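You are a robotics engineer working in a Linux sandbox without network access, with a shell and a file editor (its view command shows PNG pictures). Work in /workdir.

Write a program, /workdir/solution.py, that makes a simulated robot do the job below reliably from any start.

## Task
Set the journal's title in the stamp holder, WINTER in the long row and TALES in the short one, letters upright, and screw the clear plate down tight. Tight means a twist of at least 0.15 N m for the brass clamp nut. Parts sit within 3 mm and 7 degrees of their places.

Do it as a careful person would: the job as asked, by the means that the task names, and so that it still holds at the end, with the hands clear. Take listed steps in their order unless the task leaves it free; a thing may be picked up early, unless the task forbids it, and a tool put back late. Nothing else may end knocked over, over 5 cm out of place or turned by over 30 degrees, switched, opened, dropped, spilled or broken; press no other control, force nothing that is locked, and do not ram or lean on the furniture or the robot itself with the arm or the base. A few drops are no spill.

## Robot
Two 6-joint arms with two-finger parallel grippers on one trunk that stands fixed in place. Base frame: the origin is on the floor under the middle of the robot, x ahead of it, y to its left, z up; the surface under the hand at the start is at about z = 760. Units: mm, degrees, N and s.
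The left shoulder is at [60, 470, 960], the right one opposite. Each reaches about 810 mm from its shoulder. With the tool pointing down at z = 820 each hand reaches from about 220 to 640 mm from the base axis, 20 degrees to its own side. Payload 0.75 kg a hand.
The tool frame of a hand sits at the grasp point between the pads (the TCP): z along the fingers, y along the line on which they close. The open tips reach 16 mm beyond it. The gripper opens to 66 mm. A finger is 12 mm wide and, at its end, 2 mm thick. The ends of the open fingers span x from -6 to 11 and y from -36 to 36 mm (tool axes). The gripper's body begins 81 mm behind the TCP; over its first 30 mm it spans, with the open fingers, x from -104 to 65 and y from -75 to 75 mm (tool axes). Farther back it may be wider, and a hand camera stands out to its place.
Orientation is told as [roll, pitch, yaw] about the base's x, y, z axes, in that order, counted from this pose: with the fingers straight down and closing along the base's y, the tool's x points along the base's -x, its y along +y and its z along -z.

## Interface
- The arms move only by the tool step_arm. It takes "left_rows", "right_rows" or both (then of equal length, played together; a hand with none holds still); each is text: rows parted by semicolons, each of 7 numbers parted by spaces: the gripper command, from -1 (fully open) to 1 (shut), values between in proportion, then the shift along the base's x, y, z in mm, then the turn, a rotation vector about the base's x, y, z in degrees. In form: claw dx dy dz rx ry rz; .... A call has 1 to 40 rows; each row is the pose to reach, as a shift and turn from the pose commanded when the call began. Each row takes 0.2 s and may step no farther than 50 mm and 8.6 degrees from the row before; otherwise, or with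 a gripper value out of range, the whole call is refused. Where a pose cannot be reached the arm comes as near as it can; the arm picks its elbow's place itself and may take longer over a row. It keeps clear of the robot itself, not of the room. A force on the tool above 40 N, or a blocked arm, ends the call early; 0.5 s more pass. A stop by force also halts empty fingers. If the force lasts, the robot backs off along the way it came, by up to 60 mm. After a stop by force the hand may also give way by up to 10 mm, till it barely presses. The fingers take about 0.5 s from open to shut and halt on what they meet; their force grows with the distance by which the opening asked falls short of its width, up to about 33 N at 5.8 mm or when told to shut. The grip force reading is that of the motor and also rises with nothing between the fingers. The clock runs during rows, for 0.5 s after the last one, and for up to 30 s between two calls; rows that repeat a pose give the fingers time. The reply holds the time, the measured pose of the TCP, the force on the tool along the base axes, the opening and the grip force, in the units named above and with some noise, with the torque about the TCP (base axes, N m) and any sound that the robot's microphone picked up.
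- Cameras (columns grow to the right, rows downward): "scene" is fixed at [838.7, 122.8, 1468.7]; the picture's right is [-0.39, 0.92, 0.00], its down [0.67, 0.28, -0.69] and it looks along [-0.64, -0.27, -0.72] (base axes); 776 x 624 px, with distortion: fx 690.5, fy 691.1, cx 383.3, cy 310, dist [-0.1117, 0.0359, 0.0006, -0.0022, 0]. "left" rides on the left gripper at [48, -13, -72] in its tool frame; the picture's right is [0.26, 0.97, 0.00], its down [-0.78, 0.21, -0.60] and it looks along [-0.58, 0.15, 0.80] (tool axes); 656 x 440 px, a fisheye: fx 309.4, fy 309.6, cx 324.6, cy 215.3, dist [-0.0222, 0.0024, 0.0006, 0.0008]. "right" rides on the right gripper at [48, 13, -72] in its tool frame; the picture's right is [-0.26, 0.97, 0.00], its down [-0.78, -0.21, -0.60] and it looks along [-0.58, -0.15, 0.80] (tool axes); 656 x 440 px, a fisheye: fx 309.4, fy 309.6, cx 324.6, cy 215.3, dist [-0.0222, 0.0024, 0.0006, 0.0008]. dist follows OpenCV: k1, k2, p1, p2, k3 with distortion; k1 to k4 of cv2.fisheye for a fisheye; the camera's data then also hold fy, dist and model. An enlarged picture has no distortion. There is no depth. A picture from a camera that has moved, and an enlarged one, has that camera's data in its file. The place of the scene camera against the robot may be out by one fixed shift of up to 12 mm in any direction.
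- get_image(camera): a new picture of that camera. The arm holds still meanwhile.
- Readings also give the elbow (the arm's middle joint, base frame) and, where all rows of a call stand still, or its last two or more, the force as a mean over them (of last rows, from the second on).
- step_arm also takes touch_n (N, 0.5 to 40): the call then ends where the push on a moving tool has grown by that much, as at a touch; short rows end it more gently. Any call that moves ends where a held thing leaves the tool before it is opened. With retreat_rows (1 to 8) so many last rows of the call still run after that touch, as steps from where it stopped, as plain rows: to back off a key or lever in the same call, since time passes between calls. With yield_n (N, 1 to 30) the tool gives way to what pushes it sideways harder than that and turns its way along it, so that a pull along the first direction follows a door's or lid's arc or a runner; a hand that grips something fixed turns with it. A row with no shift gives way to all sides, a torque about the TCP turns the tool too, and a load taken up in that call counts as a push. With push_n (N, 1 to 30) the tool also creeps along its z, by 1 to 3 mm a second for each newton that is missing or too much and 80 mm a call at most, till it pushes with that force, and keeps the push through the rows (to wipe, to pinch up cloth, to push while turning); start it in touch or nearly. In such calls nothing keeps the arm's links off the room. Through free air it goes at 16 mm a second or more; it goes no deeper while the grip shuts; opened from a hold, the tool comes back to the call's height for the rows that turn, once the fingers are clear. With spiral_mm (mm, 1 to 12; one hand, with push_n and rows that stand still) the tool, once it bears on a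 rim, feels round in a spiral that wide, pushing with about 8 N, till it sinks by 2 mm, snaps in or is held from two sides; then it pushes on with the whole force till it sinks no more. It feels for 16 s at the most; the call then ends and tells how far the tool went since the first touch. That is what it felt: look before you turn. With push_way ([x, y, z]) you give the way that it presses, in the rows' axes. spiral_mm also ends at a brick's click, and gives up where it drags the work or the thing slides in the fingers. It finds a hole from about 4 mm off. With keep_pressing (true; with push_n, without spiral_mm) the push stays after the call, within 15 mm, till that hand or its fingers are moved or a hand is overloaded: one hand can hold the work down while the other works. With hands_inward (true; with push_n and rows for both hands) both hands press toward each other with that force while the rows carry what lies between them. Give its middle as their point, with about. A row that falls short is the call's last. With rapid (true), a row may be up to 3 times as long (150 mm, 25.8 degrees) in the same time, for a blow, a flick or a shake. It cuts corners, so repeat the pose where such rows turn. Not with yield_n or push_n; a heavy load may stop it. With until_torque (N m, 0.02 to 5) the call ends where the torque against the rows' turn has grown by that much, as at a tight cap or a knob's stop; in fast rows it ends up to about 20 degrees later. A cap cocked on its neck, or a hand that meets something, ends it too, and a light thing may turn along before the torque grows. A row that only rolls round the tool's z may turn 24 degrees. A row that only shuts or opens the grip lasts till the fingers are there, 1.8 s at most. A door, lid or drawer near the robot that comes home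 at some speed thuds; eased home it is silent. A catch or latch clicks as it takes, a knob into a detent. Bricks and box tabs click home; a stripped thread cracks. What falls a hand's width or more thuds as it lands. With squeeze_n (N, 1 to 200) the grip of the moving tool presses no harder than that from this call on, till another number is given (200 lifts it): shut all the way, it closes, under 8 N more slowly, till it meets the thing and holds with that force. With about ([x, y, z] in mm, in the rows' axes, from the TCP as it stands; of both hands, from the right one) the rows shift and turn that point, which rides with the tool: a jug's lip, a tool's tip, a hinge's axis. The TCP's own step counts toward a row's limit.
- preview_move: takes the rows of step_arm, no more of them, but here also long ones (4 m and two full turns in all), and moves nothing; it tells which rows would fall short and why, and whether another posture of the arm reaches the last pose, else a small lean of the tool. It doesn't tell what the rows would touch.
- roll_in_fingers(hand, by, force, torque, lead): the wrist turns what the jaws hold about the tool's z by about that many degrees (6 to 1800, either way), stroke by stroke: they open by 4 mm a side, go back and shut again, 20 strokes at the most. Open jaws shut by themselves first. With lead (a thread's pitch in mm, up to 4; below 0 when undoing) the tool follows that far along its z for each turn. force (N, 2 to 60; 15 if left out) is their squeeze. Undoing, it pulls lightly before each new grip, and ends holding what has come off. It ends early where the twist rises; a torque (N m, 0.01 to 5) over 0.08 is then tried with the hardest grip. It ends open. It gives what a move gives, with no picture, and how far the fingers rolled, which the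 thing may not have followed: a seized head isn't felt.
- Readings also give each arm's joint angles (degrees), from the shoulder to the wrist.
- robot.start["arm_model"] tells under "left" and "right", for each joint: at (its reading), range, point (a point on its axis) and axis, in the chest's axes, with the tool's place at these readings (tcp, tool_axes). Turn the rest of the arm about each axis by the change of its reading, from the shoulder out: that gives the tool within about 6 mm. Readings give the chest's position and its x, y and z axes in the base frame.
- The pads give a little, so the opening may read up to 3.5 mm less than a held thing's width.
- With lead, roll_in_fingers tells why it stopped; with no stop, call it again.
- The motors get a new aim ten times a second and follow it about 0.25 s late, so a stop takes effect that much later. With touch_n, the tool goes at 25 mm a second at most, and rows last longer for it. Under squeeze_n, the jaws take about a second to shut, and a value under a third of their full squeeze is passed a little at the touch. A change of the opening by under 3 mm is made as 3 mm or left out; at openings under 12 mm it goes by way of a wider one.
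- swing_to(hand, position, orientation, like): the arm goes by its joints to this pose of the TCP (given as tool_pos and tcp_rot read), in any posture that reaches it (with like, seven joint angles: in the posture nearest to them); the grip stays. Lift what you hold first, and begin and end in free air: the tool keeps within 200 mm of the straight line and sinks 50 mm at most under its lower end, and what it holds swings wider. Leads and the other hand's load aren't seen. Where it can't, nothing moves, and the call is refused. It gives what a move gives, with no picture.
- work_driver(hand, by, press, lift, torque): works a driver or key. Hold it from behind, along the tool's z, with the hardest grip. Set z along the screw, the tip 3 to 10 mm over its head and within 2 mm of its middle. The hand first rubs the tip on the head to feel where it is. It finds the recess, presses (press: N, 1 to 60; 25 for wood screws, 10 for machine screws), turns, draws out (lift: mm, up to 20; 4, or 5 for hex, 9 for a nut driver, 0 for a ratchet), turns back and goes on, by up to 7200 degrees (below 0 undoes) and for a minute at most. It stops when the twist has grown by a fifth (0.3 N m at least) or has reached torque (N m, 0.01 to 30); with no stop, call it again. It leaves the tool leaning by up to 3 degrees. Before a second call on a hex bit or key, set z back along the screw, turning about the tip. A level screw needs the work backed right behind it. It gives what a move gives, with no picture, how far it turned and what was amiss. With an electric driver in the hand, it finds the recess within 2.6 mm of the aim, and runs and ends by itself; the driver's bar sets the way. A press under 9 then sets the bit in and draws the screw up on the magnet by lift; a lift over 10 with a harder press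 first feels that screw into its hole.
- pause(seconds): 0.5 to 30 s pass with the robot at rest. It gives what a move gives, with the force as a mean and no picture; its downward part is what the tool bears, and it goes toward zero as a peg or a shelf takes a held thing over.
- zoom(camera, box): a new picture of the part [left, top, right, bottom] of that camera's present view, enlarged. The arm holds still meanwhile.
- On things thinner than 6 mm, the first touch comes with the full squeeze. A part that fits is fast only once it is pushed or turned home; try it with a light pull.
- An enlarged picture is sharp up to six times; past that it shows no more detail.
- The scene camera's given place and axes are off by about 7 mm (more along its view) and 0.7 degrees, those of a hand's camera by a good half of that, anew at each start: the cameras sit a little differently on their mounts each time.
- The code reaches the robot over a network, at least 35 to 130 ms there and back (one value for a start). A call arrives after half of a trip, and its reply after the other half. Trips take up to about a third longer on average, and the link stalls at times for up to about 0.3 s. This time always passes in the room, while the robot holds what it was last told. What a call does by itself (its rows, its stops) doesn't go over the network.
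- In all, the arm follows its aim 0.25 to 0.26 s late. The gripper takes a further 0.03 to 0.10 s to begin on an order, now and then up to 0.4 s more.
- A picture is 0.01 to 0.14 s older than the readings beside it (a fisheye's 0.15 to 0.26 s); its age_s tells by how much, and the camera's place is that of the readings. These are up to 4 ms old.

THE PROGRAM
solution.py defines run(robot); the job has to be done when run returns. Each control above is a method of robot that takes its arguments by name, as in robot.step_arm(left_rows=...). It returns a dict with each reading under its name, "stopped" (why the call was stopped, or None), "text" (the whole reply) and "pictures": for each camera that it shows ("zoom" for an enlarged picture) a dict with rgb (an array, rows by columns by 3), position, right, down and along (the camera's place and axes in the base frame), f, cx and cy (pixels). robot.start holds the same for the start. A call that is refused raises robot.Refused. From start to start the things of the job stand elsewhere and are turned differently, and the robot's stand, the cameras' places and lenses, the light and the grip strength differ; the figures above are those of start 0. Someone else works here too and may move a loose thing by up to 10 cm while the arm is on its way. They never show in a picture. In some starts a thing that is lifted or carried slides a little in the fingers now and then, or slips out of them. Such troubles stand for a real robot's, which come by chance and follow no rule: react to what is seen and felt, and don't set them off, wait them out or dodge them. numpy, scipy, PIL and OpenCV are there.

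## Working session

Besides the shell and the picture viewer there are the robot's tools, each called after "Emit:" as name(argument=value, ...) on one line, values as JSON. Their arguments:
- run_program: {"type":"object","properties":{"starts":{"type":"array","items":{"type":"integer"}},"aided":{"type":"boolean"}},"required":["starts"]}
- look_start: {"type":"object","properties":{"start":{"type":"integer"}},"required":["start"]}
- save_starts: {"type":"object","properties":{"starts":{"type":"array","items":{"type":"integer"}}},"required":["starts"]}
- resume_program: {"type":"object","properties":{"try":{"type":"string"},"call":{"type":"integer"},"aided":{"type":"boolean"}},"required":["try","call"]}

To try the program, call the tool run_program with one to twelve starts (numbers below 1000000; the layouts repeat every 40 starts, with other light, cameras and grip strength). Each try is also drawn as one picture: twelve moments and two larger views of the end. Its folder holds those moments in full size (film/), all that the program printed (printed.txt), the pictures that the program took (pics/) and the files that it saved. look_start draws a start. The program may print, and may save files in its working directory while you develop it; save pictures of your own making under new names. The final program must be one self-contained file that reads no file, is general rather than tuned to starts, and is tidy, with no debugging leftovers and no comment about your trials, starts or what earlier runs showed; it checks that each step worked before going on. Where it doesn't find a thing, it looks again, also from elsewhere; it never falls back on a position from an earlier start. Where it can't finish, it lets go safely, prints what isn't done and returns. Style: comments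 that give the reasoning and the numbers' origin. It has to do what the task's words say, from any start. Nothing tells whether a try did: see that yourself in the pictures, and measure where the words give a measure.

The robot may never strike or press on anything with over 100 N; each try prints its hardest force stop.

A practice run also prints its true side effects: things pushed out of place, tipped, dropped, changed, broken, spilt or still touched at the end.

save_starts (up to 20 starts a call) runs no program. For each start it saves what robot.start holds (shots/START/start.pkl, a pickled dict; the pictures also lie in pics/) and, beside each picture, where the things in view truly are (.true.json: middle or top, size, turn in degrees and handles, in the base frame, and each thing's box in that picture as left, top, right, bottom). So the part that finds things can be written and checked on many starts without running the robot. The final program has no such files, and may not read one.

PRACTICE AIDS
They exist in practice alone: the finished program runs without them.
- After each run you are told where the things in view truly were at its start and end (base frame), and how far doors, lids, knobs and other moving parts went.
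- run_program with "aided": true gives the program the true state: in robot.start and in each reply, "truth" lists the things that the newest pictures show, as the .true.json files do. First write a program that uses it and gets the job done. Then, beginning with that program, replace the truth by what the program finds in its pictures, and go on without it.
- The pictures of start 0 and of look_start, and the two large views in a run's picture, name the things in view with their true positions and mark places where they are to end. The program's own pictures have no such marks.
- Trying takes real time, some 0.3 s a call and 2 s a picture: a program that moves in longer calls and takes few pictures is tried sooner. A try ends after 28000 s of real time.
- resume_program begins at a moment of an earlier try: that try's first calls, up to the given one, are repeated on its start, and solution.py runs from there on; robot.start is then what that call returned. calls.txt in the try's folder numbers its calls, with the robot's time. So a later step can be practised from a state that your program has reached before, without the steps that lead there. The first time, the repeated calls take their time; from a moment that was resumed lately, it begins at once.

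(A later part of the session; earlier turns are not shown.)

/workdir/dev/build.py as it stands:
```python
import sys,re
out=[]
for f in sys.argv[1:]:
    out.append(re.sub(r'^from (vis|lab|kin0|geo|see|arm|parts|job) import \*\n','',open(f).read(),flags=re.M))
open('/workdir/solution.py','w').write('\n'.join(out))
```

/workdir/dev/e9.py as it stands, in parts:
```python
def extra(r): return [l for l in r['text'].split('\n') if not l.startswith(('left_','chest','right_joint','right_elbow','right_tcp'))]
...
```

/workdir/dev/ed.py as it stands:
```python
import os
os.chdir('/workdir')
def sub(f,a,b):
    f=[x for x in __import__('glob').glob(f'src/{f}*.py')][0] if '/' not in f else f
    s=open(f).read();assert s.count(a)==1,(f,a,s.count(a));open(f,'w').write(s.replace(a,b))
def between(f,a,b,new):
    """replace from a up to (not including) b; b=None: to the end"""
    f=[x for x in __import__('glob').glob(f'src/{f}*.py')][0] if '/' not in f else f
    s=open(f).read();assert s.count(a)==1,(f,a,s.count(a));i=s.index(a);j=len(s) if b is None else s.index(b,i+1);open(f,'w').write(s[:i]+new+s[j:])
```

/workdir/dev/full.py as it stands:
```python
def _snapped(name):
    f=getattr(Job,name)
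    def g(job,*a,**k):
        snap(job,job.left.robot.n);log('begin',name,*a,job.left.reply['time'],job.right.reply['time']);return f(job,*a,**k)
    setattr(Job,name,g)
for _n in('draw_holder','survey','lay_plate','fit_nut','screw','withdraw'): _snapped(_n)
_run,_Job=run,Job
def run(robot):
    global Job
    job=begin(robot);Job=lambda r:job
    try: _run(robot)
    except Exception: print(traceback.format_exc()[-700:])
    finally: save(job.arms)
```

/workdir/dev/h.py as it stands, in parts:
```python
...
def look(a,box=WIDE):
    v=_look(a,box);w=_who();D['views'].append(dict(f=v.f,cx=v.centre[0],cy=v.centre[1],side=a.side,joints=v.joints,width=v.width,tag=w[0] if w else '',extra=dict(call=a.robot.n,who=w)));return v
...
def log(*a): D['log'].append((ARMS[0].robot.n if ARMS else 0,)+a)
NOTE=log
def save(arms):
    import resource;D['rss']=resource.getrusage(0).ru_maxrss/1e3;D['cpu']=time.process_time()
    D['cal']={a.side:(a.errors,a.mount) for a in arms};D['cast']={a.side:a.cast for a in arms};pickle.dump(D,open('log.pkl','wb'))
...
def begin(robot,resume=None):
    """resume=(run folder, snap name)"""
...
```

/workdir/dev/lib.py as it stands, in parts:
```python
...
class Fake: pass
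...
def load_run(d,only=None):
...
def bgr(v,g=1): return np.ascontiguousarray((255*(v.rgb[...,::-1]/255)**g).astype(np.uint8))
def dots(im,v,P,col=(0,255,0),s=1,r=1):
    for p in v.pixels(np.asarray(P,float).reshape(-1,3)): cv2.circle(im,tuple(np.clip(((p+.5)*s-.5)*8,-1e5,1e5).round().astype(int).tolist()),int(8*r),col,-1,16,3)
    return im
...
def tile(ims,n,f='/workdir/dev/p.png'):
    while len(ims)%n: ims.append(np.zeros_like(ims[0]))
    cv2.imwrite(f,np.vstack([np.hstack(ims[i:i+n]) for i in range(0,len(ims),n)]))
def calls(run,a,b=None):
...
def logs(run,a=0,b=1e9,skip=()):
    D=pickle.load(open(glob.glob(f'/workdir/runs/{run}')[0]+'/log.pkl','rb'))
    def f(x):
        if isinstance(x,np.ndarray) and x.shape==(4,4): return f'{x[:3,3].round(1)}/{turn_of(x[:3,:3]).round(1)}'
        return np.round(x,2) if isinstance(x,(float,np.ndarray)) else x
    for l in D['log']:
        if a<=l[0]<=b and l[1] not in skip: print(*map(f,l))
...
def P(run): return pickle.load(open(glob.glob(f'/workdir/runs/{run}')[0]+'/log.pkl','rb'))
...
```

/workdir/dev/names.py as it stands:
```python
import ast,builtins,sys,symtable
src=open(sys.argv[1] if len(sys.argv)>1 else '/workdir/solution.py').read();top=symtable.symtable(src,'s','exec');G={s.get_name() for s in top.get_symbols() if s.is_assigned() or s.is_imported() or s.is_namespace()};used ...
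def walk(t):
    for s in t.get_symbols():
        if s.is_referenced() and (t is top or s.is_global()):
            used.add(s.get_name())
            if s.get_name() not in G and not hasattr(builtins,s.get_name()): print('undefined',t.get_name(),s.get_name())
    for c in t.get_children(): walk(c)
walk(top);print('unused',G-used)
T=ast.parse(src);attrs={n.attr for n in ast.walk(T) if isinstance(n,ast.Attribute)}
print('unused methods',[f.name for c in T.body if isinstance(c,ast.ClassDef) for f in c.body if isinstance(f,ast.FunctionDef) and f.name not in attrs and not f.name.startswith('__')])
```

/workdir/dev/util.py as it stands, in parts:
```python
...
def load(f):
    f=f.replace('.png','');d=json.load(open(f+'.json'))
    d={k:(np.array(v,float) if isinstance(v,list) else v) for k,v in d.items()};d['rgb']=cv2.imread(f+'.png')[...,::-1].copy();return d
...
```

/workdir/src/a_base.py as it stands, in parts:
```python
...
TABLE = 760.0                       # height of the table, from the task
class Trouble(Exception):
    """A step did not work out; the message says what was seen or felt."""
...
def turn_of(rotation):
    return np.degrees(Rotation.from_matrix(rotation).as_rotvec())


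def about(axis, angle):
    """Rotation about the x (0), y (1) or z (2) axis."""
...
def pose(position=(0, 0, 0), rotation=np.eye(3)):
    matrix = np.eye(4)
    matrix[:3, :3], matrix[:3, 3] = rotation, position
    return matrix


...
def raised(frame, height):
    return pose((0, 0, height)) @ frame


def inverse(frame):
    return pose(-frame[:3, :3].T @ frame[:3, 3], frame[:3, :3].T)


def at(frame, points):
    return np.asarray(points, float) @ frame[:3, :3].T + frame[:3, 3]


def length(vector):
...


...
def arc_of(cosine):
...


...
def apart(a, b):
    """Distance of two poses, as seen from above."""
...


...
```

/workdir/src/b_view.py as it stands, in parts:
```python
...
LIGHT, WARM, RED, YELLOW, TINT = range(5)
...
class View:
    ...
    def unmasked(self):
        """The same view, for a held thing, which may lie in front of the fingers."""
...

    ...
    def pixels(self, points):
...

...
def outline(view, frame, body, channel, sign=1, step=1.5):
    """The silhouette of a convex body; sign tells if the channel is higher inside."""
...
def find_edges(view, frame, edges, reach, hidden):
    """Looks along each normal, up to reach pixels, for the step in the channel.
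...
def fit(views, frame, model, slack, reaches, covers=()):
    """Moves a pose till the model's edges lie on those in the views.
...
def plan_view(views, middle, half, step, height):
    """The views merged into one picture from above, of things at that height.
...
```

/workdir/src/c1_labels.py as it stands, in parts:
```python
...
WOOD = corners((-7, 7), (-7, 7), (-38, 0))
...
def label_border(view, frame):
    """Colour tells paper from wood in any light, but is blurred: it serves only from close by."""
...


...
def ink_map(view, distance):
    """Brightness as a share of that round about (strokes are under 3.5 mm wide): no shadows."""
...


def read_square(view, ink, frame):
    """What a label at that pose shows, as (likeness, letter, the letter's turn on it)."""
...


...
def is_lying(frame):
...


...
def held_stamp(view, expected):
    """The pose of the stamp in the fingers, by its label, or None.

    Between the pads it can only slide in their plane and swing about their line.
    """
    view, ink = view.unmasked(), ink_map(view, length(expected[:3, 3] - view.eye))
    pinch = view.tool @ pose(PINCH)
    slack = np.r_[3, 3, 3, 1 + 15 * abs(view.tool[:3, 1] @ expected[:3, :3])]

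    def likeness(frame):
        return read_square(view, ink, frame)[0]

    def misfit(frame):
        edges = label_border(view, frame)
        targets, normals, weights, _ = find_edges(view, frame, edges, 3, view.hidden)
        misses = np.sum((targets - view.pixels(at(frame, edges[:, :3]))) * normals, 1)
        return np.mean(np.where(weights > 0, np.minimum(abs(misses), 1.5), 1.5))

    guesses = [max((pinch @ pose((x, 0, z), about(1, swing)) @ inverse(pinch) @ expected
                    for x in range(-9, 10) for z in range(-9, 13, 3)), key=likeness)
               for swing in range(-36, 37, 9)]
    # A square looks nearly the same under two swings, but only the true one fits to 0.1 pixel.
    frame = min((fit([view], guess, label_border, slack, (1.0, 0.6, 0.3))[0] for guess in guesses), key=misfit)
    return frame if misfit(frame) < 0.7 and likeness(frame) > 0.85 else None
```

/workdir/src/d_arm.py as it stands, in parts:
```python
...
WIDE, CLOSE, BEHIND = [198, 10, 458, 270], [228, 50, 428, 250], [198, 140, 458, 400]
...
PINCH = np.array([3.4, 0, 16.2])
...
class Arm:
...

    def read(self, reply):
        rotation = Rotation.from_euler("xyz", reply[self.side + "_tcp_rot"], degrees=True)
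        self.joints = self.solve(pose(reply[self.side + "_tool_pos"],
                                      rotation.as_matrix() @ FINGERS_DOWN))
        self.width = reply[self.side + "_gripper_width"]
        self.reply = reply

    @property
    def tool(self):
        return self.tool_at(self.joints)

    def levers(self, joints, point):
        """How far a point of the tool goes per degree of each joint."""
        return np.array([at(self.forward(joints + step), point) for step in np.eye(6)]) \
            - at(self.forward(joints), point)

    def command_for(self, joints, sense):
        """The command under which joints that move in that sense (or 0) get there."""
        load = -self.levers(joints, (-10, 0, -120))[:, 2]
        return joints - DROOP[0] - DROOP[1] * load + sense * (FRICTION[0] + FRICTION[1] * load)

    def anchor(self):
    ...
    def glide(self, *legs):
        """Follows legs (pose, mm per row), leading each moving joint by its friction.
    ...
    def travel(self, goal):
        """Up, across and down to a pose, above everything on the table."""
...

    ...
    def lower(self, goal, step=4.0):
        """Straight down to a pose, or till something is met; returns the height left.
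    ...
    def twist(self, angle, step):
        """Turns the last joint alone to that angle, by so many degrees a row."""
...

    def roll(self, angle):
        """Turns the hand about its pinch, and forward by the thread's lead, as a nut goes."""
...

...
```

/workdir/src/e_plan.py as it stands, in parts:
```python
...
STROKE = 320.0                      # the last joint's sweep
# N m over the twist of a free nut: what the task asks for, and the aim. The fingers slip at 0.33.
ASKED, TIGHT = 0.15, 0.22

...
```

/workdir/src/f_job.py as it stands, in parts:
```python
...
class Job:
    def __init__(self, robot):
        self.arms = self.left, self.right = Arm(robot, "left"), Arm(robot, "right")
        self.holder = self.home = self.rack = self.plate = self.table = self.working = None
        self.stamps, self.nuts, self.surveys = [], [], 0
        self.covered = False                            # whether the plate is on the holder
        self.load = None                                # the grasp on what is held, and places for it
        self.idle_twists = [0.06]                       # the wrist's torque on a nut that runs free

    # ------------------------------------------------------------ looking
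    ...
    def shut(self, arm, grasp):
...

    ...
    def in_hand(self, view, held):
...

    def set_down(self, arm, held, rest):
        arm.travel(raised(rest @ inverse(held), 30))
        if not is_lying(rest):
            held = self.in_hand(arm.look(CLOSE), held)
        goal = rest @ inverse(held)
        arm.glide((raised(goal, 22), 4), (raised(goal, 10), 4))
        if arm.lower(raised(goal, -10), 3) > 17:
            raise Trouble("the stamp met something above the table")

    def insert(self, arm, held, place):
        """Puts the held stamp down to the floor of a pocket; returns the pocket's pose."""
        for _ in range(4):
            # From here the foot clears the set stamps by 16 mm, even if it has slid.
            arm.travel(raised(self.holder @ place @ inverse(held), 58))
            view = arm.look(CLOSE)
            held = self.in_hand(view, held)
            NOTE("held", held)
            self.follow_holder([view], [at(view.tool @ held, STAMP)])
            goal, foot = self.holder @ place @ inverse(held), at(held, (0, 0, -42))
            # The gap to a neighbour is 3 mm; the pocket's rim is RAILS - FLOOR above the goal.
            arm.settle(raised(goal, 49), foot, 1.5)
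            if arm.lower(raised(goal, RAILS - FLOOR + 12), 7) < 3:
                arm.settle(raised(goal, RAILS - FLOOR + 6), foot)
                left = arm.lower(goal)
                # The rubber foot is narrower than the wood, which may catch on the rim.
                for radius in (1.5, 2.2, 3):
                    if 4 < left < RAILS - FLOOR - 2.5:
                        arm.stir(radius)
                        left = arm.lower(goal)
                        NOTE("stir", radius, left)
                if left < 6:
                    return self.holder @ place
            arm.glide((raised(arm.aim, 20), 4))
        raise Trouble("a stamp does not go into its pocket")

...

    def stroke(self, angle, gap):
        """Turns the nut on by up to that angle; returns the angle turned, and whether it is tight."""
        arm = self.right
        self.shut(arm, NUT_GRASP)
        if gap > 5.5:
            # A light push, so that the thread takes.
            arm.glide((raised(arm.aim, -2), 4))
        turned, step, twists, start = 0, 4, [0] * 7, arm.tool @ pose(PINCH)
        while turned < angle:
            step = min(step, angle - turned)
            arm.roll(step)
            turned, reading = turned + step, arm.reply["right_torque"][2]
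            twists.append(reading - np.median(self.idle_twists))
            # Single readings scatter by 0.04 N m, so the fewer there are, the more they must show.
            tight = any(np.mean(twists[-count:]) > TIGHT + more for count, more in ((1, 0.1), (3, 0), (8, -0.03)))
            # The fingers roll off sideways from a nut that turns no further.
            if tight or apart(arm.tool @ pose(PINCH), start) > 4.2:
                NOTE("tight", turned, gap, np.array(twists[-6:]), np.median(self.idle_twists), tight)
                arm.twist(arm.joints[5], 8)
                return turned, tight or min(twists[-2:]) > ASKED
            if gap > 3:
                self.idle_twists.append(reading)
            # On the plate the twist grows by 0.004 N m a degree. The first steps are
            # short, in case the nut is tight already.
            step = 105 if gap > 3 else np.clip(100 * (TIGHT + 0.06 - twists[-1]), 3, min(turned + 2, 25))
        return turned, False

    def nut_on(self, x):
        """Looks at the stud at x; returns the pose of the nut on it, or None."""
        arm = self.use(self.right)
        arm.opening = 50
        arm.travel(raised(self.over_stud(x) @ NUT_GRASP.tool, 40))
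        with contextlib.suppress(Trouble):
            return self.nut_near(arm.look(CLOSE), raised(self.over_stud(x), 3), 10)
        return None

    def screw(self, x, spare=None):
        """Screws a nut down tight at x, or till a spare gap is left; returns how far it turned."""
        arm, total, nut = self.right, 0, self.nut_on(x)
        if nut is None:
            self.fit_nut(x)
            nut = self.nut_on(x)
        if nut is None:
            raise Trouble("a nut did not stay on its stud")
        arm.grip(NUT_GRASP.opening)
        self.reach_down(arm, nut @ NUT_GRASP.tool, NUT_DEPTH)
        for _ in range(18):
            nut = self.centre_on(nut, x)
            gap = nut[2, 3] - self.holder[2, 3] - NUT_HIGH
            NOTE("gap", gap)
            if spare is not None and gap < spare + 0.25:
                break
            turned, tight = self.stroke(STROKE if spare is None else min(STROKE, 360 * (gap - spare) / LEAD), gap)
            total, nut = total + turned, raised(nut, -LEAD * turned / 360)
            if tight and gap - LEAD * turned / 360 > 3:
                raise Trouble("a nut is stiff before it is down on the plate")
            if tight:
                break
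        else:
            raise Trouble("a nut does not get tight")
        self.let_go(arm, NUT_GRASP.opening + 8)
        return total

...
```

View /workdir/dev/p.png

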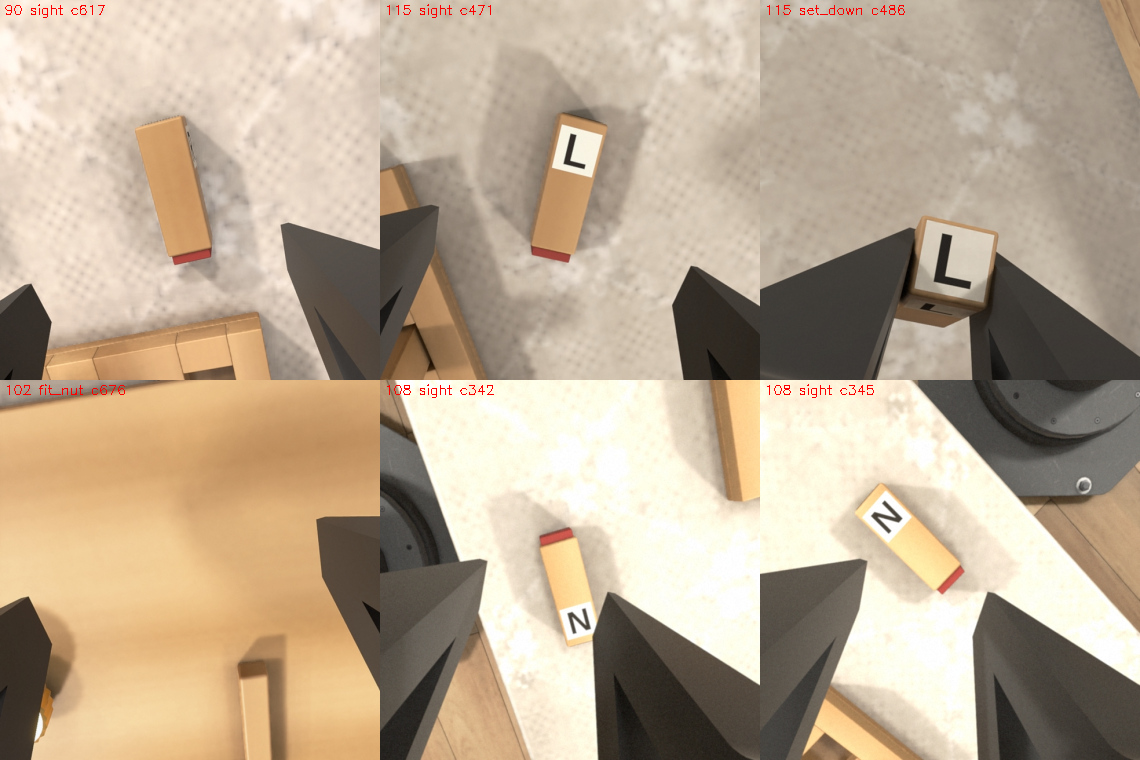

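```bash
cd /workdir/dev; cat > t_c.py <<'E'
from lib import *
def rel(v,f,held):
    d=inverse(pose(PINCH))@inverse(v.tool)@f@inverse(held)@pose(PINCH);return np.r_[d[:3,3],turn_of(d[:3,:3])].round(1)
calls('027_start108',316,340);logs('027_start108',290,345)
ims=[]
for run,a,b in(('027_start108',310,340),('027_start115',480,490)):
    D,A,V=load_run(run,lambda i,p:a<p['extra']['call']<b)
    for v in V:
        im=bgr(v,1)
        if v.tag=='set_down':
            c=v.extra['call'];mv=[l for l in D['log'] if l[1]=='move' and l[0]<=c][-1];held=inverse(mv[5]);f=held_stamp(v,v.tool@held);print(c,rel(v,f,held));dots(im,v,at(f,outline(v,f,WOOD,WARM)[:,:3]))
        ims.append(cv2.resize(im,(400,400)))
tile(ims,3)
D=P('027_start90');print([ (l[0],l[2],l[4][:3,3].round()) for l in D['log'] if l[1]=='move' and 560<l[0]<800])
E
python3 t_c.py | cut -c1-200
```

```text
316 step 659.4 glide/lower/reach_down l [554.   74.9 806.8] d[0.7 0.9 4.5] rot0.4 w23.0 F[-1.5, 1.5, 0.4] r [ 299.5 -361.4  960.9] d[-0.5  0.5  0.9] rot0.2 w23.0 F[0.6, -0.3, 0.7] 
317 step 660.6 glide/lower/reach_down l [554.2  74.8 801.2] d[0.8 0.8 2.4] rot0.4 w23.0 F[-5.7, 5.1, -0.4] 
318 step 662.0 grip/shut/grip_on l [554.   74.3 801.5] d[0.7 0.3 2.7] rot0.5 w12.9 F[-4.3, 3.2, 0.2] 
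319 step 664.1 glide/take/move_stamp l [554.6  73.9 823.8] d[ 1.2 -0.1  3. ] rot0.6 w12.9 F[5.5, -4.1, -1.8] 
320 step 669.9 glide/travel/set_down l [340.2   4.9 834.3] d[0.2 0.3 1.3] rot0.2 w12.9 F[-0.5, 1.3, -1.9] 
321 swin 670.7 swing/renew_command/travel 
323 zoom  set_down/move_stamp/move_stamp 
324 step 674.7 glide/set_down/move_stamp l [338.6  -5.3 820.5] d[-1.3  0.8 -0.5] rot0.2 w12.9 F[0.7, -1.1, -1.0] 
325 step 675.9 glide/lower/set_down l [339.   -4.8 820.4] d[-0.9  1.3  2.5] rot0.3 w12.9 F[-4.2, 7.0, -1.6] 
326 step 677.1 glide/lower/set_down l [340.5  -7.4 820.2] d[ 0.6 -1.4  5.3] rot0.3 w12.9 F[-2.6, 2.4, 1.0] 
327 step 678.2 glide/lower/set_down l [340.2  -6.2 813.9] d[ 0.3 -0.2  1.6] rot0.3 w12.9 F[-2.9, 2.7, -1.5] 
328 step 679.5 glide/lower/set_down l [339.9  -5.7 810.3] d[-0.   0.3  1. ] rot0.3 w12.9 F[-0.6, 0.7, -1.6] 
329 step 680.7 glide/lower/set_down l [338.7  -4.7 806.7] d[-1.2  1.3  0.5] rot0.1 w12.9 F[-2.7, 2.9, -0.7] 
330 step 681.8 glide/lower/set_down l [339.5  -5.7 805.8] d[-0.4  0.4  2.6] rot0.2 w12.9 F[-5.2, 7.1, -0.5] 
331 step 683.0 glide/lower/set_down l [340.1  -6.3 803. ] d[ 0.2 -0.2  2.7] rot0.3 w12.9 F[-2.6, 4.7, -0.4] 
332 step 684.2 glide/lower/set_down l [340.3  -6.6 803.3] d[ 0.4 -0.5  5. ] rot0.3 w12.9 F[-6.1, 8.0, 0.0] 
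333 step 685.4 glide/lower/set_down l [341.1  -8.1 802.9] d[ 1.2 -2.   6.9] rot0.8 w12.9 F[0.1, 1.2, 2.8] 
334 step 686.1 lower/set_down/move_stamp l [340.2  -6.3 803. ] d[ 0.3 -0.2  0.6] rot0.3 w12.9 F[-0.8, 1.7, -0.9] 
335 step 687.3 grip/let_go/move_stamp l [340.3  -6.5 803.1] d[ 0.4 -0.4  0.7] rot0.3 w23.0 F[3.4, -4.6, -1.5] 
336 step 689.9 glide/let_go/move_stamp l [340.3  -6.5 838.6] d[ 0.4 -0.4  0.2] rot0.2 w23.0 F[2.0, -2.7, -2.7] 
338 zoom  sight/move_stamp/move_stamp 
339 step 694.4 glide/travel/sight l [329.7  -0.6 880.9] d[-0.5 -0.1  2.2] rot0.1 w23.0 F[-5.6, 10.4, -2.2] 
340 swin 695.2 swing/renew_command/travel l [329.8  -0.7 881.1] d[-0.4 -0.2  2.4] rot0.1 w23.0 F[-2.6, 4.3, -0.3] 
305 moved I [ 529.2 -116.   810.1]/[  0.    0.  -71.2] [ 528.8 -115.6  810.4]/[  0.    0.  -71.2]
305 move N left [558.9  70.8 805.8]/[ 0.   0.  66.1] [0.  5.2 2.7]/[110.4 110.4 -29.6] [340.   0. 802.]/[0. 0. 0.]
345 trouble a stamp (N) is not where it should be
345 begin withdraw 704.4 644.6
323 [  5.6   0.2   4.4  -0.2 -22.6   0.1]
486 [-1.9 -0.3 -3.3  0.1  1.7 -0.5]
[(582, None, array([474.,  57., 767.])), (611, None, array([308., -69., 767.])), (704, None, array([251., -51., 767.])), (731, None, array([308., -69., 767.])), (763, 'R', array([293., -30., 801.]))]
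```

View /workdir/dev/p.png

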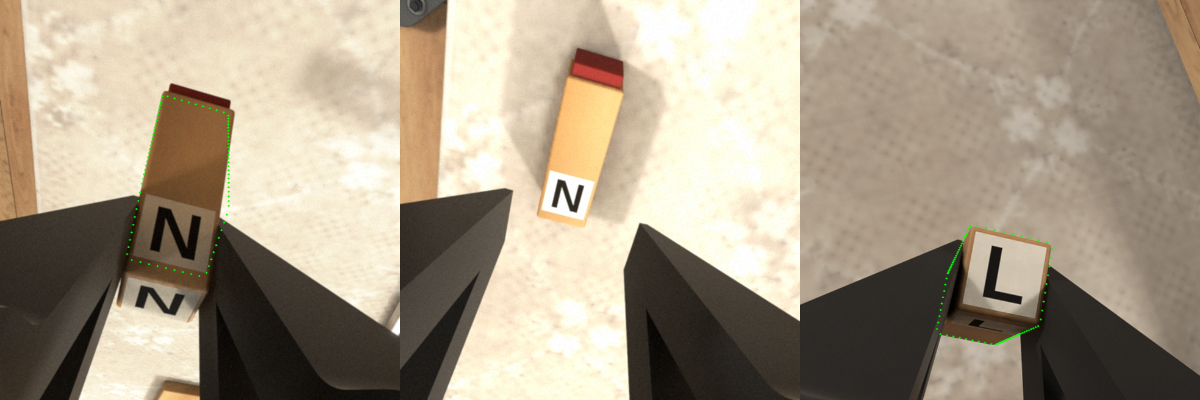

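```bash
cd /workdir/dev; cat > t_b.py <<'E'
from lib import *
def rel(v,f,held):
    d=inverse(pose(PINCH))@inverse(v.tool)@f@inverse(held)@pose(PINCH);return np.r_[d[:3,3],turn_of(d[:3,:3])].round(1)
def held3(view, expected):
    view, ink = view.unmasked(), ink_map(view, length(expected[:3, 3] - view.eye))
    pinch = view.tool @ pose(PINCH)
    slack = np.r_[3, 3, 3, 1 + 15 * abs(view.tool[:3, 1] @ expected[:3, :3])]
    def likeness(frame): return read_square(view, ink, frame)[0]
    def misfit(frame):
        edges = label_border(view, frame)
        targets, normals, weights, _ = find_edges(view, frame, edges, 3, view.hidden)
        misses = np.sum((targets - view.pixels(at(frame, edges[:, :3]))) * normals, 1)
        return np.mean(np.where(weights > 0, np.minimum(abs(misses), 1.5), 1.5))
    out=[]
    for swing in range(-36, 37, 9):
        guess = max((pinch @ pose((x, 0, z), about(1, swing)) @ inverse(pinch) @ expected
                     for x in range(-9, 10) for z in range(-9, 13, 3)), key=likeness)
        frame,share,_ = fit([view], guess, label_border, slack, (1.0, 0.6,0.3))
        out.append((misfit(frame),frame,share,likeness(frame)))
    return out
for run in sorted(os.path.basename(x) for x in glob.glob('../runs/02[67]_*')):
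    D=P(run);MV=lambda c:[l for l in D['log'] if l[1]=='move' and l[0]<=c][-1];LE=lambda g:arc_of(-g[2,2])
    def neg(c):
        g=MV(c)[5];return (g[:3,0]@(0,0,1))<-0.1
    D,A,V=load_run(run,lambda i,p:p['tag'] in('set_down','insert') and neg(p['extra']['call']))
    for v in V:
        c=v.extra['call'];g=MV(c)[5];held=inverse(g);o=sorted(held3(v,v.tool@held),key=lambda r:r[0]);a=rel(v,o[0][1],held)
        alt=[r for r in o if abs(rel(v,r[1],held)[4]-a[4])>5 and r[3]>.7][:2]
        f=lambda r:f'[m{r[0]:.2f} {rel(v,r[1],held)[[0,2,4]]} lk{r[3]:.2f}]'
        print(' ',run[9:],c,MV(c)[2],round(LE(g)),f(o[0]),*map(f,alt))
E
python3 t_b.py | cut -c1-200
```

```text
  50 445 E 15 [m0.11 [0.8 0.3 0.6] lk0.96]
  61 97 I 15 [m0.07 [-1.  -1.3  1. ] lk0.93]
  61 248 R 15 [m0.11 [-2.3 -1.5  1.2] lk0.94]
  62 198 T 15 [m0.21 [0.7 0.3 1. ] lk0.94] [m1.40 [ 5.9  6.1 17.2] lk0.71]
  62 261 S 15 [m0.19 [0.1 0.2 0.7] lk0.97] [m0.49 [-0.6  0.2 -6.3] lk0.73] [m0.50 [-0.7  0.3 -6.3] lk0.73]
  62 299 N 30 [m0.42 [-0.9 -3.3  1. ] lk0.94]
  62 442 E 15 [m0.07 [-0.2 -0.   0.2] lk0.95] [m0.93 [ -7.7  -2.7 -35.9] lk0.73]
  62 621 E 30 [m0.21 [ 0.4  0.9 -0.5] lk0.97] [m0.66 [ 0.2  0.8 -6.5] lk0.73]
  64 95 N 15 [m0.21 [-1.1  3.4  0.9] lk0.94]
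  68 342 N 30 [m0.47 [-1.9 -0.8  0.2] lk0.94] [m0.69 [  3.4   4.  -28. ] lk0.86] [m0.71 [  3.2   4.2 -28.3] lk0.86]
  68 587 R 15 [m0.27 [-0.2 -0.6  1. ] lk0.97]
  83 129 N 15 [m0.13 [ 1.5 -2.3  1. ] lk0.95] [m1.31 [ 3.9  9.  26.5] lk0.74]
  83 236 R 15 [m0.11 [-1.   1.   0.5] lk0.95] [m0.56 [ -3.9   0.9 -14.4] lk0.75] [m0.56 [ -4.3   1.4 -14.9] lk0.75]
  83 272 T 15 [m0.12 [ 1.3 -4.   0.7] lk0.95] [m1.33 [ 8.9 -2.9 17.3] lk0.85] [m1.36 [ 7.5  0.3 24.5] lk0.78]
  101 98 I 15 [m0.10 [0.1 0.4 0.9] lk0.92]
  101 222 R 15 [m0.26 [-0.1  1.4  0.1] lk0.96] [m1.30 [-1.7  0.4 35.2] lk0.71]
  101 257 A 15 [m0.24 [1.7 1.7 0.7] lk0.97] [m1.39 [ 5.7 12.2 25.6] lk0.79]
  102 193 T 15 [m0.11 [0.3 1.2 0.6] lk0.94]
  102 263 S 15 [m0.11 [ 0.1 -0.1  0.5] lk0.95] [m0.88 [ -4.7  -0.6 -22.6] lk0.76] [m0.88 [ -4.6  -0.8 -22.2] lk0.76]
  102 299 N 30 [m0.13 [-1.  -2.2  0.3] lk0.99]
  102 366 E 15 [m0.05 [0.1 0.6 0. ] lk0.95] [m0.29 [-0.4  0.6 -6.5] lk0.71] [m0.67 [ -5.2   0.2 -23.4] lk0.84]
  102 558 E 30 [m0.20 [-0.1 -1.1  0.3] lk0.96]
  104 97 N 15 [m0.19 [-0.2 -2.4  1.5] lk0.92]
  104 167 E 15 [m0.19 [-0.5 -2.7  1.4] lk0.90]
  108 323 N 30 [m0.43 [  5.6   4.4 -22.6] lk0.90] [m0.44 [-0.4 -1.2  0.3] lk0.97] [m0.53 [ -6.   -0.6 -84. ] lk0.94]
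  108 539 R 15 [m0.13 [-0.4 -0.3  0.9] lk0.94] [m0.83 [ -4.3  -0.2 -17.3] lk0.75] [m0.84 [ -4.4  -0.  -17.6] lk0.75]
  108 599 T 15 [m0.06 [0.2 0.3 0.3] lk0.97] [m0.76 [ -2.4   0.5 -13.5] lk0.81] [m0.78 [ -2.7   0.2 -14.9] lk0.84]
  115 198 E 15 [m0.10 [-0.1  0.3  1.3] lk0.92]
  115 228 R 15 [m0.12 [0.  1.5 1. ] lk0.94]
  115 355 S 15 [m0.14 [-0.8  0.8  0.3] lk0.95] [m0.35 [-1.6  0.9 -6.9] lk0.72] [m0.35 [-1.6  0.9 -6.9] lk0.71]
  118 130 N 15 [m0.07 [-0.9 -2.2  1.3] lk0.93]
  118 199 S 15 [m0.15 [-1.1  1.1  1.1] lk0.95] [m1.22 [-5.1 -0.4 19.3] lk0.72] [m1.50 [-2. -6. 36.] lk0.77]
  118 231 I 15 [m0.07 [-1.9  1.   1.3] lk0.98] [m0.54 [0.6 0.2 9.1] lk0.90] [m0.69 [0.3 0.7 9. ] lk0.91]
  118 292 E 15 [m0.08 [-1.6 -0.1  0.6] lk0.94] [m0.74 [ -5.8  -1.8 -22. ] lk0.82]
  118 420 T 30 [m0.43 [ 1.9 -1.   1.3] lk0.96]
  90 536 E 15 [m0.10 [-0.9  0.4  0.6] lk0.95] [m1.36 [ 5.9  2.8 17. ] lk0.77]
```

```bash
cd /workdir/dev; cat > e1.py <<'E'
from ed import *
sub('c1','''    # A square looks nearly the same under two swings, but only the true one fits to 0.1 pixel.
    frame = min((fit([view], guess, label_border, slack, (1.0, 0.6, 0.3))[0] for guess in guesses), key=misfit)
''','''    frame = min((fit([view], guess, label_border, slack, (1.0, 0.6, 0.3))[0] for guess in guesses), key=doubt)
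''')
sub('c1','''    guesses = [max((pinch @''','''    def doubt(frame):
        # A square looks nearly the same under two swings, and so does the label on the stamp's
        # side; but the true pose fits to 0.1 pixel if seen well, and large swings are rare.
        swing = length(turn_of(expected[:3, :3].T @ frame[:3, :3]))
        return misfit(frame) - 2 * likeness(frame) + 0.008 * swing

    guesses = [max((pinch @''')
between('f_job','    def set_down(','    def insert(','''    def set_down(self, arm, held, rest):
        # A touch too high up may mean that the stamp has slid since it was looked at.
        for _ in range(2):
            arm.travel(raised(rest @ inverse(held), 30))
            if not is_lying(rest):
                held = self.in_hand(arm.look(CLOSE), held)
            goal = rest @ inverse(held)
            arm.glide((raised(goal, 22), 4), (raised(goal, 12), 4))
            if arm.lower(raised(goal, -10), 3) < 17:
                return
        raise Trouble("the stamp met something above the table")

''')
between('f_job','    def stroke(','    def nut_on(','''    def stroke(self, x, angle, gap):
        """Turns the nut at x on by up to that angle; returns the angle turned, and whether it is tight."""
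        arm = self.right
        self.shut(arm, NUT_GRASP)
        if gap > 5.5:
            # A light push, so that the thread takes.
            arm.glide((raised(arm.aim, -2), 4))
        # The fingers slip at 0.011 N m for each newton of their grip, which is 20 N or more.
        aim = np.clip(0.009 * arm.reply["right_finger_force"], TIGHT + 0.04, TIGHT + 0.12)
        turned, most, start = 0, 0, arm.tool @ pose(PINCH)
        while turned < angle and most < aim:
            # A free nut takes up to 0.1 N m; on the plate that grows by 0.004 a degree.
            step = min(105 if gap > 3 else 5 if x in self.seated else 20, angle - turned)
            arm.roll(step)
            turned, most = turned + step, max(most, arm.torque)
            if most > 0.115 and gap <= 3:
                self.seated.add(x)
            # Fingers that slip roll off sideways, and would drag the holder along.
            if apart(arm.tool @ pose(PINCH), start) > (3 if x in self.seated else 4.5):
                break
        NOTE("stroke", turned, most, aim, apart(arm.tool @ pose(PINCH), start))
        arm.twist(arm.joints[5], 8)
        return turned, most > TIGHT + 0.03

''')
sub('f_job','self.stroke(STROKE if','self.stroke(x, STROKE if')
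sub('f_job','''        self.idle_twists = [0.06]                       # the wrist's torque on a nut that runs free
''','''        self.seated = set()                             # the studs whose nut has met the plate
''')
sub('e_plan','''# N m over the twist of a free nut: what the task asks for, and the aim. The fingers slip at 0.33.
ASKED, TIGHT = 0.15, 0.22''','''TIGHT = 0.15                        # N m, from the task''')
sub('d_arm','''    def levers(self''','''    @property
    def torque(self):
        """The twist on the tool, in N m. The last joint is a spring of 0.147 N m a degree (fitted
        to the torque readings), and its lag tells the twist with a third of their scatter."""
        return 0.147 * (self.command[5] - self.joints[5])

    def levers(self''')
E
python3 e1.py; python3 build.py ../src/*.py h.py full.py; python3 names.py; cat > t_a2.py <<'E'
from lib import *
D=P('027_start108');J=D['snaps'][sorted(D['snaps'])[3]]['job'];p,r=J['table']
for y in(-164,-68,-4,60): print(y,[(int(a[0]),int(b)) for a,b in zip(p,r) if abs(a[1]-y)<8 and 180<a[0]<300])
for s in(108,115,104,101): D=P(f'027_start{s}');print(s,[(l[0],l[3]) for l in D['log'] if l[1]=='begin' and l[2]=='screw'][:3],[l[0] for l in D['log'] if l[1]=='begin' and l[2]=='clamp'][:1])
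for s in(108,115,104,101,102,90,116,118): logs(f'027_start{s}',skip=('begin','move','moved','held','holder','nut','gap','tight','trouble','stir','plate','nut left','drawn'))
E
python3 t_a2.py | cut -c1-200
```

```text
unused {'TAG', '_Job', 'label_picture', 'PITCH'}
unused methods []
-164 [(196, 0), (212, 0), (228, 0), (244, 0), (260, 0), (276, 0), (292, 0)]
-68 [(196, 10), (212, 7), (228, 2), (244, 0), (260, 2), (276, 0), (292, 0)]
-4 [(196, 0), (212, 0), (228, 0), (244, 0), (260, 0), (276, 0), (292, 0)]
60 [(196, 0), (212, 0), (228, 0), (244, 0), (260, 0), (276, 0), (292, 0)]
108 [(996, 75.0), (1130, -75.0), (1394, 75.0)] []
115 [(711, 75.0), (845, -75.0), (1137, 75.0)] []
104 [(702, 75.0), (860, -75.0), (1111, 75.0)] []
101 [(621, 75.0), (768, -75.0), (944, 75.0)] []
972 held plate 0.78 [-0.1  0.2  0.6]/[ 0.1 -0.3 -0.1]
983 plate left -0.4
688 held plate 0.89 [-0.2  0.2  0.6]/[ 0.   0.2 -0.1]
699 plate left 1.15
680 held plate 0.77 [-0.3  0.   0.3]/[ 0.  -0.1  0. ]
690 plate left 0.42
598 held plate 0.84 [ 0.9 -0.2 -0.3]/[-0.3  0.  -0. ]
609 plate left 0.01
648 held plate 0.78 [ 0.4 -0.3  0.3]/[ 0.1 -0.2 -0.1]
658 plate left 1.09
835 held plate 0.85 [-0.   0.1  0.9]/[-0.1 -0.2  0.2]
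846 plate left 1.12
807 held plate 0.87 [ 1.2 -0.2  0.1]/[ 0.3 -0.1  0.2]
818 plate left -0.58
734 held plate 0.79 [0.6 0.  0.7]/[-0.   0.  -0.2]
748 plate left -0.18
```

```bash
cd /workdir/dev; cat > t_a2.py <<'E'
from lib import *
ims=[]
for run in('027_start108','027_start115','026_start68','027_start101'):
    D,A,V=load_run(run,lambda i,p:p['tag']=='scan' and p['extra']['call']<85)
    grid, maps, seen = plan_view(V, (400, -100), 300, 2.0, TABLE)
    light, warm, red = (cv2.medianBlur(values, 5) for values in maps)
    im=np.zeros(light.shape+(3,),np.uint8);im[...]=np.clip(200*np.exp(light),0,255)[...,None]*seen[...,None]
    im[seen&(warm>.2)]=(0,128,255);im[seen&(warm<-.2)]=(255,0,0);im[seen&(abs(warm)<.2)&(red>.12)]=(0,0,255);im[seen&(abs(warm)<.2)&(red<-.12)]=(0,255,0);im[seen&(light<-1)]=(128,0,128)
    ims.append(im);print(run,A['left'].cast,A['right'].cast)
tile(ims,4)
E
python3 t_a2.py | cut -c1-200
```

```text
027_start108 [252.26   0.14   0.02   0.07   0.09] [228.4    0.17   0.07   0.02   0.27]
027_start115 [179.19   0.2    0.08   0.02   0.33] [206.42   0.23   0.12  -0.03   0.47]
026_start68 [194.63   0.21   0.08   0.02   0.34] [237.27   0.21   0.09   0.02   0.35]
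027_start101 [174.2    0.12   0.06  -0.01   0.23] [224.61   0.12   0.06  -0.     0.23]
```

View /workdir/dev/p.png

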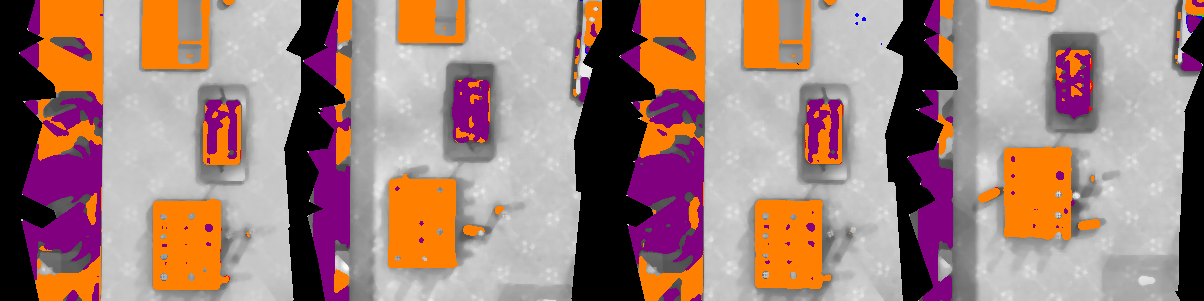

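```bash
cd /workdir/dev; cat > res.py <<'E'
_run,_Job=run,Job
def run(robot):
    global Job
    def dist(r):
        S=pickle.load(open(f'/workdir/runs/{r[0]}/log.pkl','rb'))['snaps'][r[1]]
        return abs(max(a['reply']['time'] for a in S['arms'])-robot.start['time'])
    job=begin(robot,min(RESUME,key=dist))
    try: go(job)
    except Exception: print(traceback.format_exc()[-700:])
    finally: save(job.arms)
E
cat > e2.py <<'E'
RESUME=[('027_start115',845),('027_start108',1130)]
def go(job):
    job.screw(-75.0);job.screw(75.0)
    for x in (-75.0,75.0,-75.0):
        if job.screw(x)<35: break
E
python3 build.py ../src/*.py h.py e2.py res.py; cat > t_n.py <<'E'
from lib import *
for run in sys.argv[1:]:
  for run in sorted(os.path.basename(x) for x in glob.glob(f'../runs/{run}')):
    D=P(run);o=f'{run} grip {max(c[2].get("right_finger_force",0) for c in D["calls"])}'
    for l in D['log']:
        if l[1]=='begin' and l[2]=='screw': o+=f'\n  {l[0]} screw {l[3]:.0f}:'
        if l[1]=='gap': o+=f' {l[2]:.1f}'
        if l[1]=='stroke' and (l[3]>.11 or l[5]>4.4): o+=f'[{l[2]:.0f}deg {l[3]:.2f} {l[5]:.1f}mm]'
        if l[1]=='trouble': o+=f' TROUBLE@{l[0]}'
    print('\n'.join(o.split('\n')[:9]))
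E
```

```text
(no output)
```

Emit:
resume_program(try="runs/027_start115", call=845)

```text
start 115: the program ran to its end; ended at 2112 s after 257 calls; force stops 0; side effects: none; picture: runs/028_start115/film.png
truly, at the start (base frame, mm): letter a stamp middle [393.0, 105.0, 787.0], turned -91.0 degrees; letter e stamp middle [392.0, 37.0, 787.0], turned -91.0 degrees; letter e stamp middle [392.0, 3.0, 787.0], turned -91.0 degrees; letter i stamp middle [347.0, 105.0, 787.0], turned -91.0 degrees; letter l stamp middle [450.0, 49.0, 767.0], turned -80.0 degrees; letter n stamp middle [498.0, 8.0, 781.0], turned -92.0 degrees; letter r stamp middle [301.0, 106.0, 787.0], turned -91.0 degrees; letter s stamp middle [300.0, 72.0, 787.0], turned -91.0 degrees; letter t stamp middle [300.0, 38.0, 787.0], turned -91.0 degrees; letter t stamp middle [300.0, 4.0, 787.0], turned -91.0 degrees; letter w stamp middle [308.0, -61.0, 781.0], turned -92.0 degrees; clear clamp plate middle [388.0, -425.0, 779.0], turned -90.0 degrees; brass clamp nut middle [465.0, -484.0, 767.0], turned -100.0 degrees; brass clamp nut middle [318.0, -442.0, 775.0], turned 78.0 degrees; letter o stamp middle [346.0, 3.0, 787.0], turned -91.0 degrees; letter p stamp middle [345.0, -31.0, 787.0], turned -91.0 degrees
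truly, at the end (base frame, mm): letter a stamp middle [423.0, -175.0, 789.0], turned -91.0 degrees; letter e stamp middle [422.0, -209.0, 789.0], turned -90.0 degrees; letter e stamp middle [459.0, -217.0, 789.0], turned -90.0 degrees; letter i stamp middle [459.0, -166.0, 789.0], turned -91.0 degrees; letter l stamp middle [423.0, -192.0, 789.0], turned -91.0 degrees; letter n stamp middle [459.0, -184.0, 789.0], turned -91.0 degrees; letter r stamp middle [459.0, -235.0, 789.0], turned -91.0 degrees; letter s stamp middle [422.0, -226.0, 789.0], turned -90.0 degrees; letter t stamp middle [423.0, -158.0, 789.0], turned -91.0 degrees; letter t stamp middle [458.0, -201.0, 789.0], turned -90.0 degrees; letter w stamp middle [459.0, -149.0, 789.0], turned -91.0 degrees; clear clamp plate middle [440.0, -191.0, 813.0], turned 89.0 degrees; brass clamp nut middle [442.0, -116.0, 822.0], turned 90.0 degrees; brass clamp nut middle [440.0, -268.0, 823.0], turned 55.0 degrees; stamp holder middle [441.0, -192.0, 793.0], turned -91.0 degrees; letter h stamp middle [391.0, -31.0, 787.0], turned -91.0 degrees
truly, parts that move: journal cover turns from 0 (shut) to 192 (open) degrees: -0 at the start, -0 to -0 on the way, -0 at the end; front leaf of the bethlehem card turns from 0 (shut) to 180 (open) degrees: -0 at the start, -0 to -0 on the way, -0 at the end
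```

Emit:
resume_program(try="runs/027_start108", call=1130)

```text
start 108: the program ran to its end; ended at 2238 s after 33 calls; force stops 1, the hardest at 40 N; side effects: title nut1 is still touched; picture: runs/029_start108/film.png
truly, at the start (base frame, mm): letter a stamp middle [516.0, 153.0, 787.0], turned -90.0 degrees; letter e stamp middle [547.0, 152.0, 781.0], turned 3.0 degrees; letter e stamp middle [594.0, 59.0, 781.0], turned -58.0 degrees; letter i stamp middle [470.0, 153.0, 787.0], turned -90.0 degrees; letter l stamp middle [470.0, 119.0, 787.0], turned -90.0 degrees; letter n stamp middle [556.0, 65.0, 781.0], turned 66.0 degrees; letter r stamp middle [424.0, 153.0, 787.0], turned -90.0 degrees; letter s stamp middle [424.0, 119.0, 787.0], turned -90.0 degrees; letter t stamp middle [424.0, 85.0, 787.0], turned -90.0 degrees; letter t stamp middle [424.0, 51.0, 787.0], turned -90.0 degrees; letter w stamp middle [424.0, 17.0, 787.0], turned -90.0 degrees; clear clamp plate middle [472.0, -368.0, 779.0], turned -90.0 degrees; brass clamp nut middle [404.0, -451.0, 775.0], turned 137.0 degrees; brass clamp nut middle [547.0, -408.0, 767.0], turned 116.0 degrees; letter o stamp middle [470.0, 51.0, 787.0], turned -90.0 degrees; stamp holder middle [540.0, -140.0, 793.0], turned -90.0 degrees
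truly, at the end (base frame, mm): letter a stamp middle [485.0, -151.0, 792.0], turned -67.0 degrees; letter e stamp middle [498.0, -183.0, 791.0], turned -66.0 degrees; letter e stamp middle [535.0, -177.0, 791.0], turned -67.0 degrees; letter i stamp middle [515.0, -129.0, 792.0], turned -67.0 degrees; letter l stamp middle [491.0, -168.0, 792.0], turned -67.0 degrees; letter n stamp middle [521.0, -145.0, 792.0], turned -67.0 degrees; letter r stamp middle [542.0, -192.0, 790.0], turned -67.0 degrees; letter s stamp middle [505.0, -199.0, 791.0], turned -66.0 degrees; letter t stamp middle [528.0, -161.0, 791.0], turned -67.0 degrees; letter t stamp middle [478.0, -136.0, 793.0], turned -67.0 degrees; letter w stamp middle [508.0, -114.0, 793.0], turned -66.0 degrees; clear clamp plate middle [508.0, -162.0, 816.0], turned 113.0 degrees; brass clamp nut middle [539.0, -231.0, 824.0], turned -57.0 degrees; brass clamp nut middle [478.0, -92.0, 834.0], turned -113.0 degrees; stamp holder middle [508.0, -160.0, 796.0], turned -67.0 degrees; letter p stamp middle [470.0, 17.0, 787.0], turned -90.0 degrees
truly, parts that move: journal cover turns from 0 (shut) to 192 (open) degrees: -0 at the start, -0 to -0 on the way, -0 at the end
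^^
  File "solution.py", line 966, in travel
    self.glide((overhead(self.aim), 12), (overhead(goal), 28), (goal, 12))
    ~~~~~~~~~~^^^^^^^^^^^^^^^^^^^^^^^^^^^^^^^^^^^^^^^^^^^^^^^^^^^^^^^^^^^^
  File "solution.py", line 961, in glide
    self.send(commands + [commands[-1], self.command_for(joints, 0)])
    ~~~~~~~~~^^^^^^^^^^^^^^^^^^^^^^^^^^^^^^^^^^^^^^^^^^^^^^^^^^^^^^^^
  File "solution.py", line 936, in send
    raise Trouble(f"the {self.side} arm did not get there: {reason}")
<run_path>.Trouble: the right arm did not get there: stopped in row 6 (right hand): the force on the tool passed its limit at 40 N (the readings are from after the stop); the commanded pose is now the measured one
```

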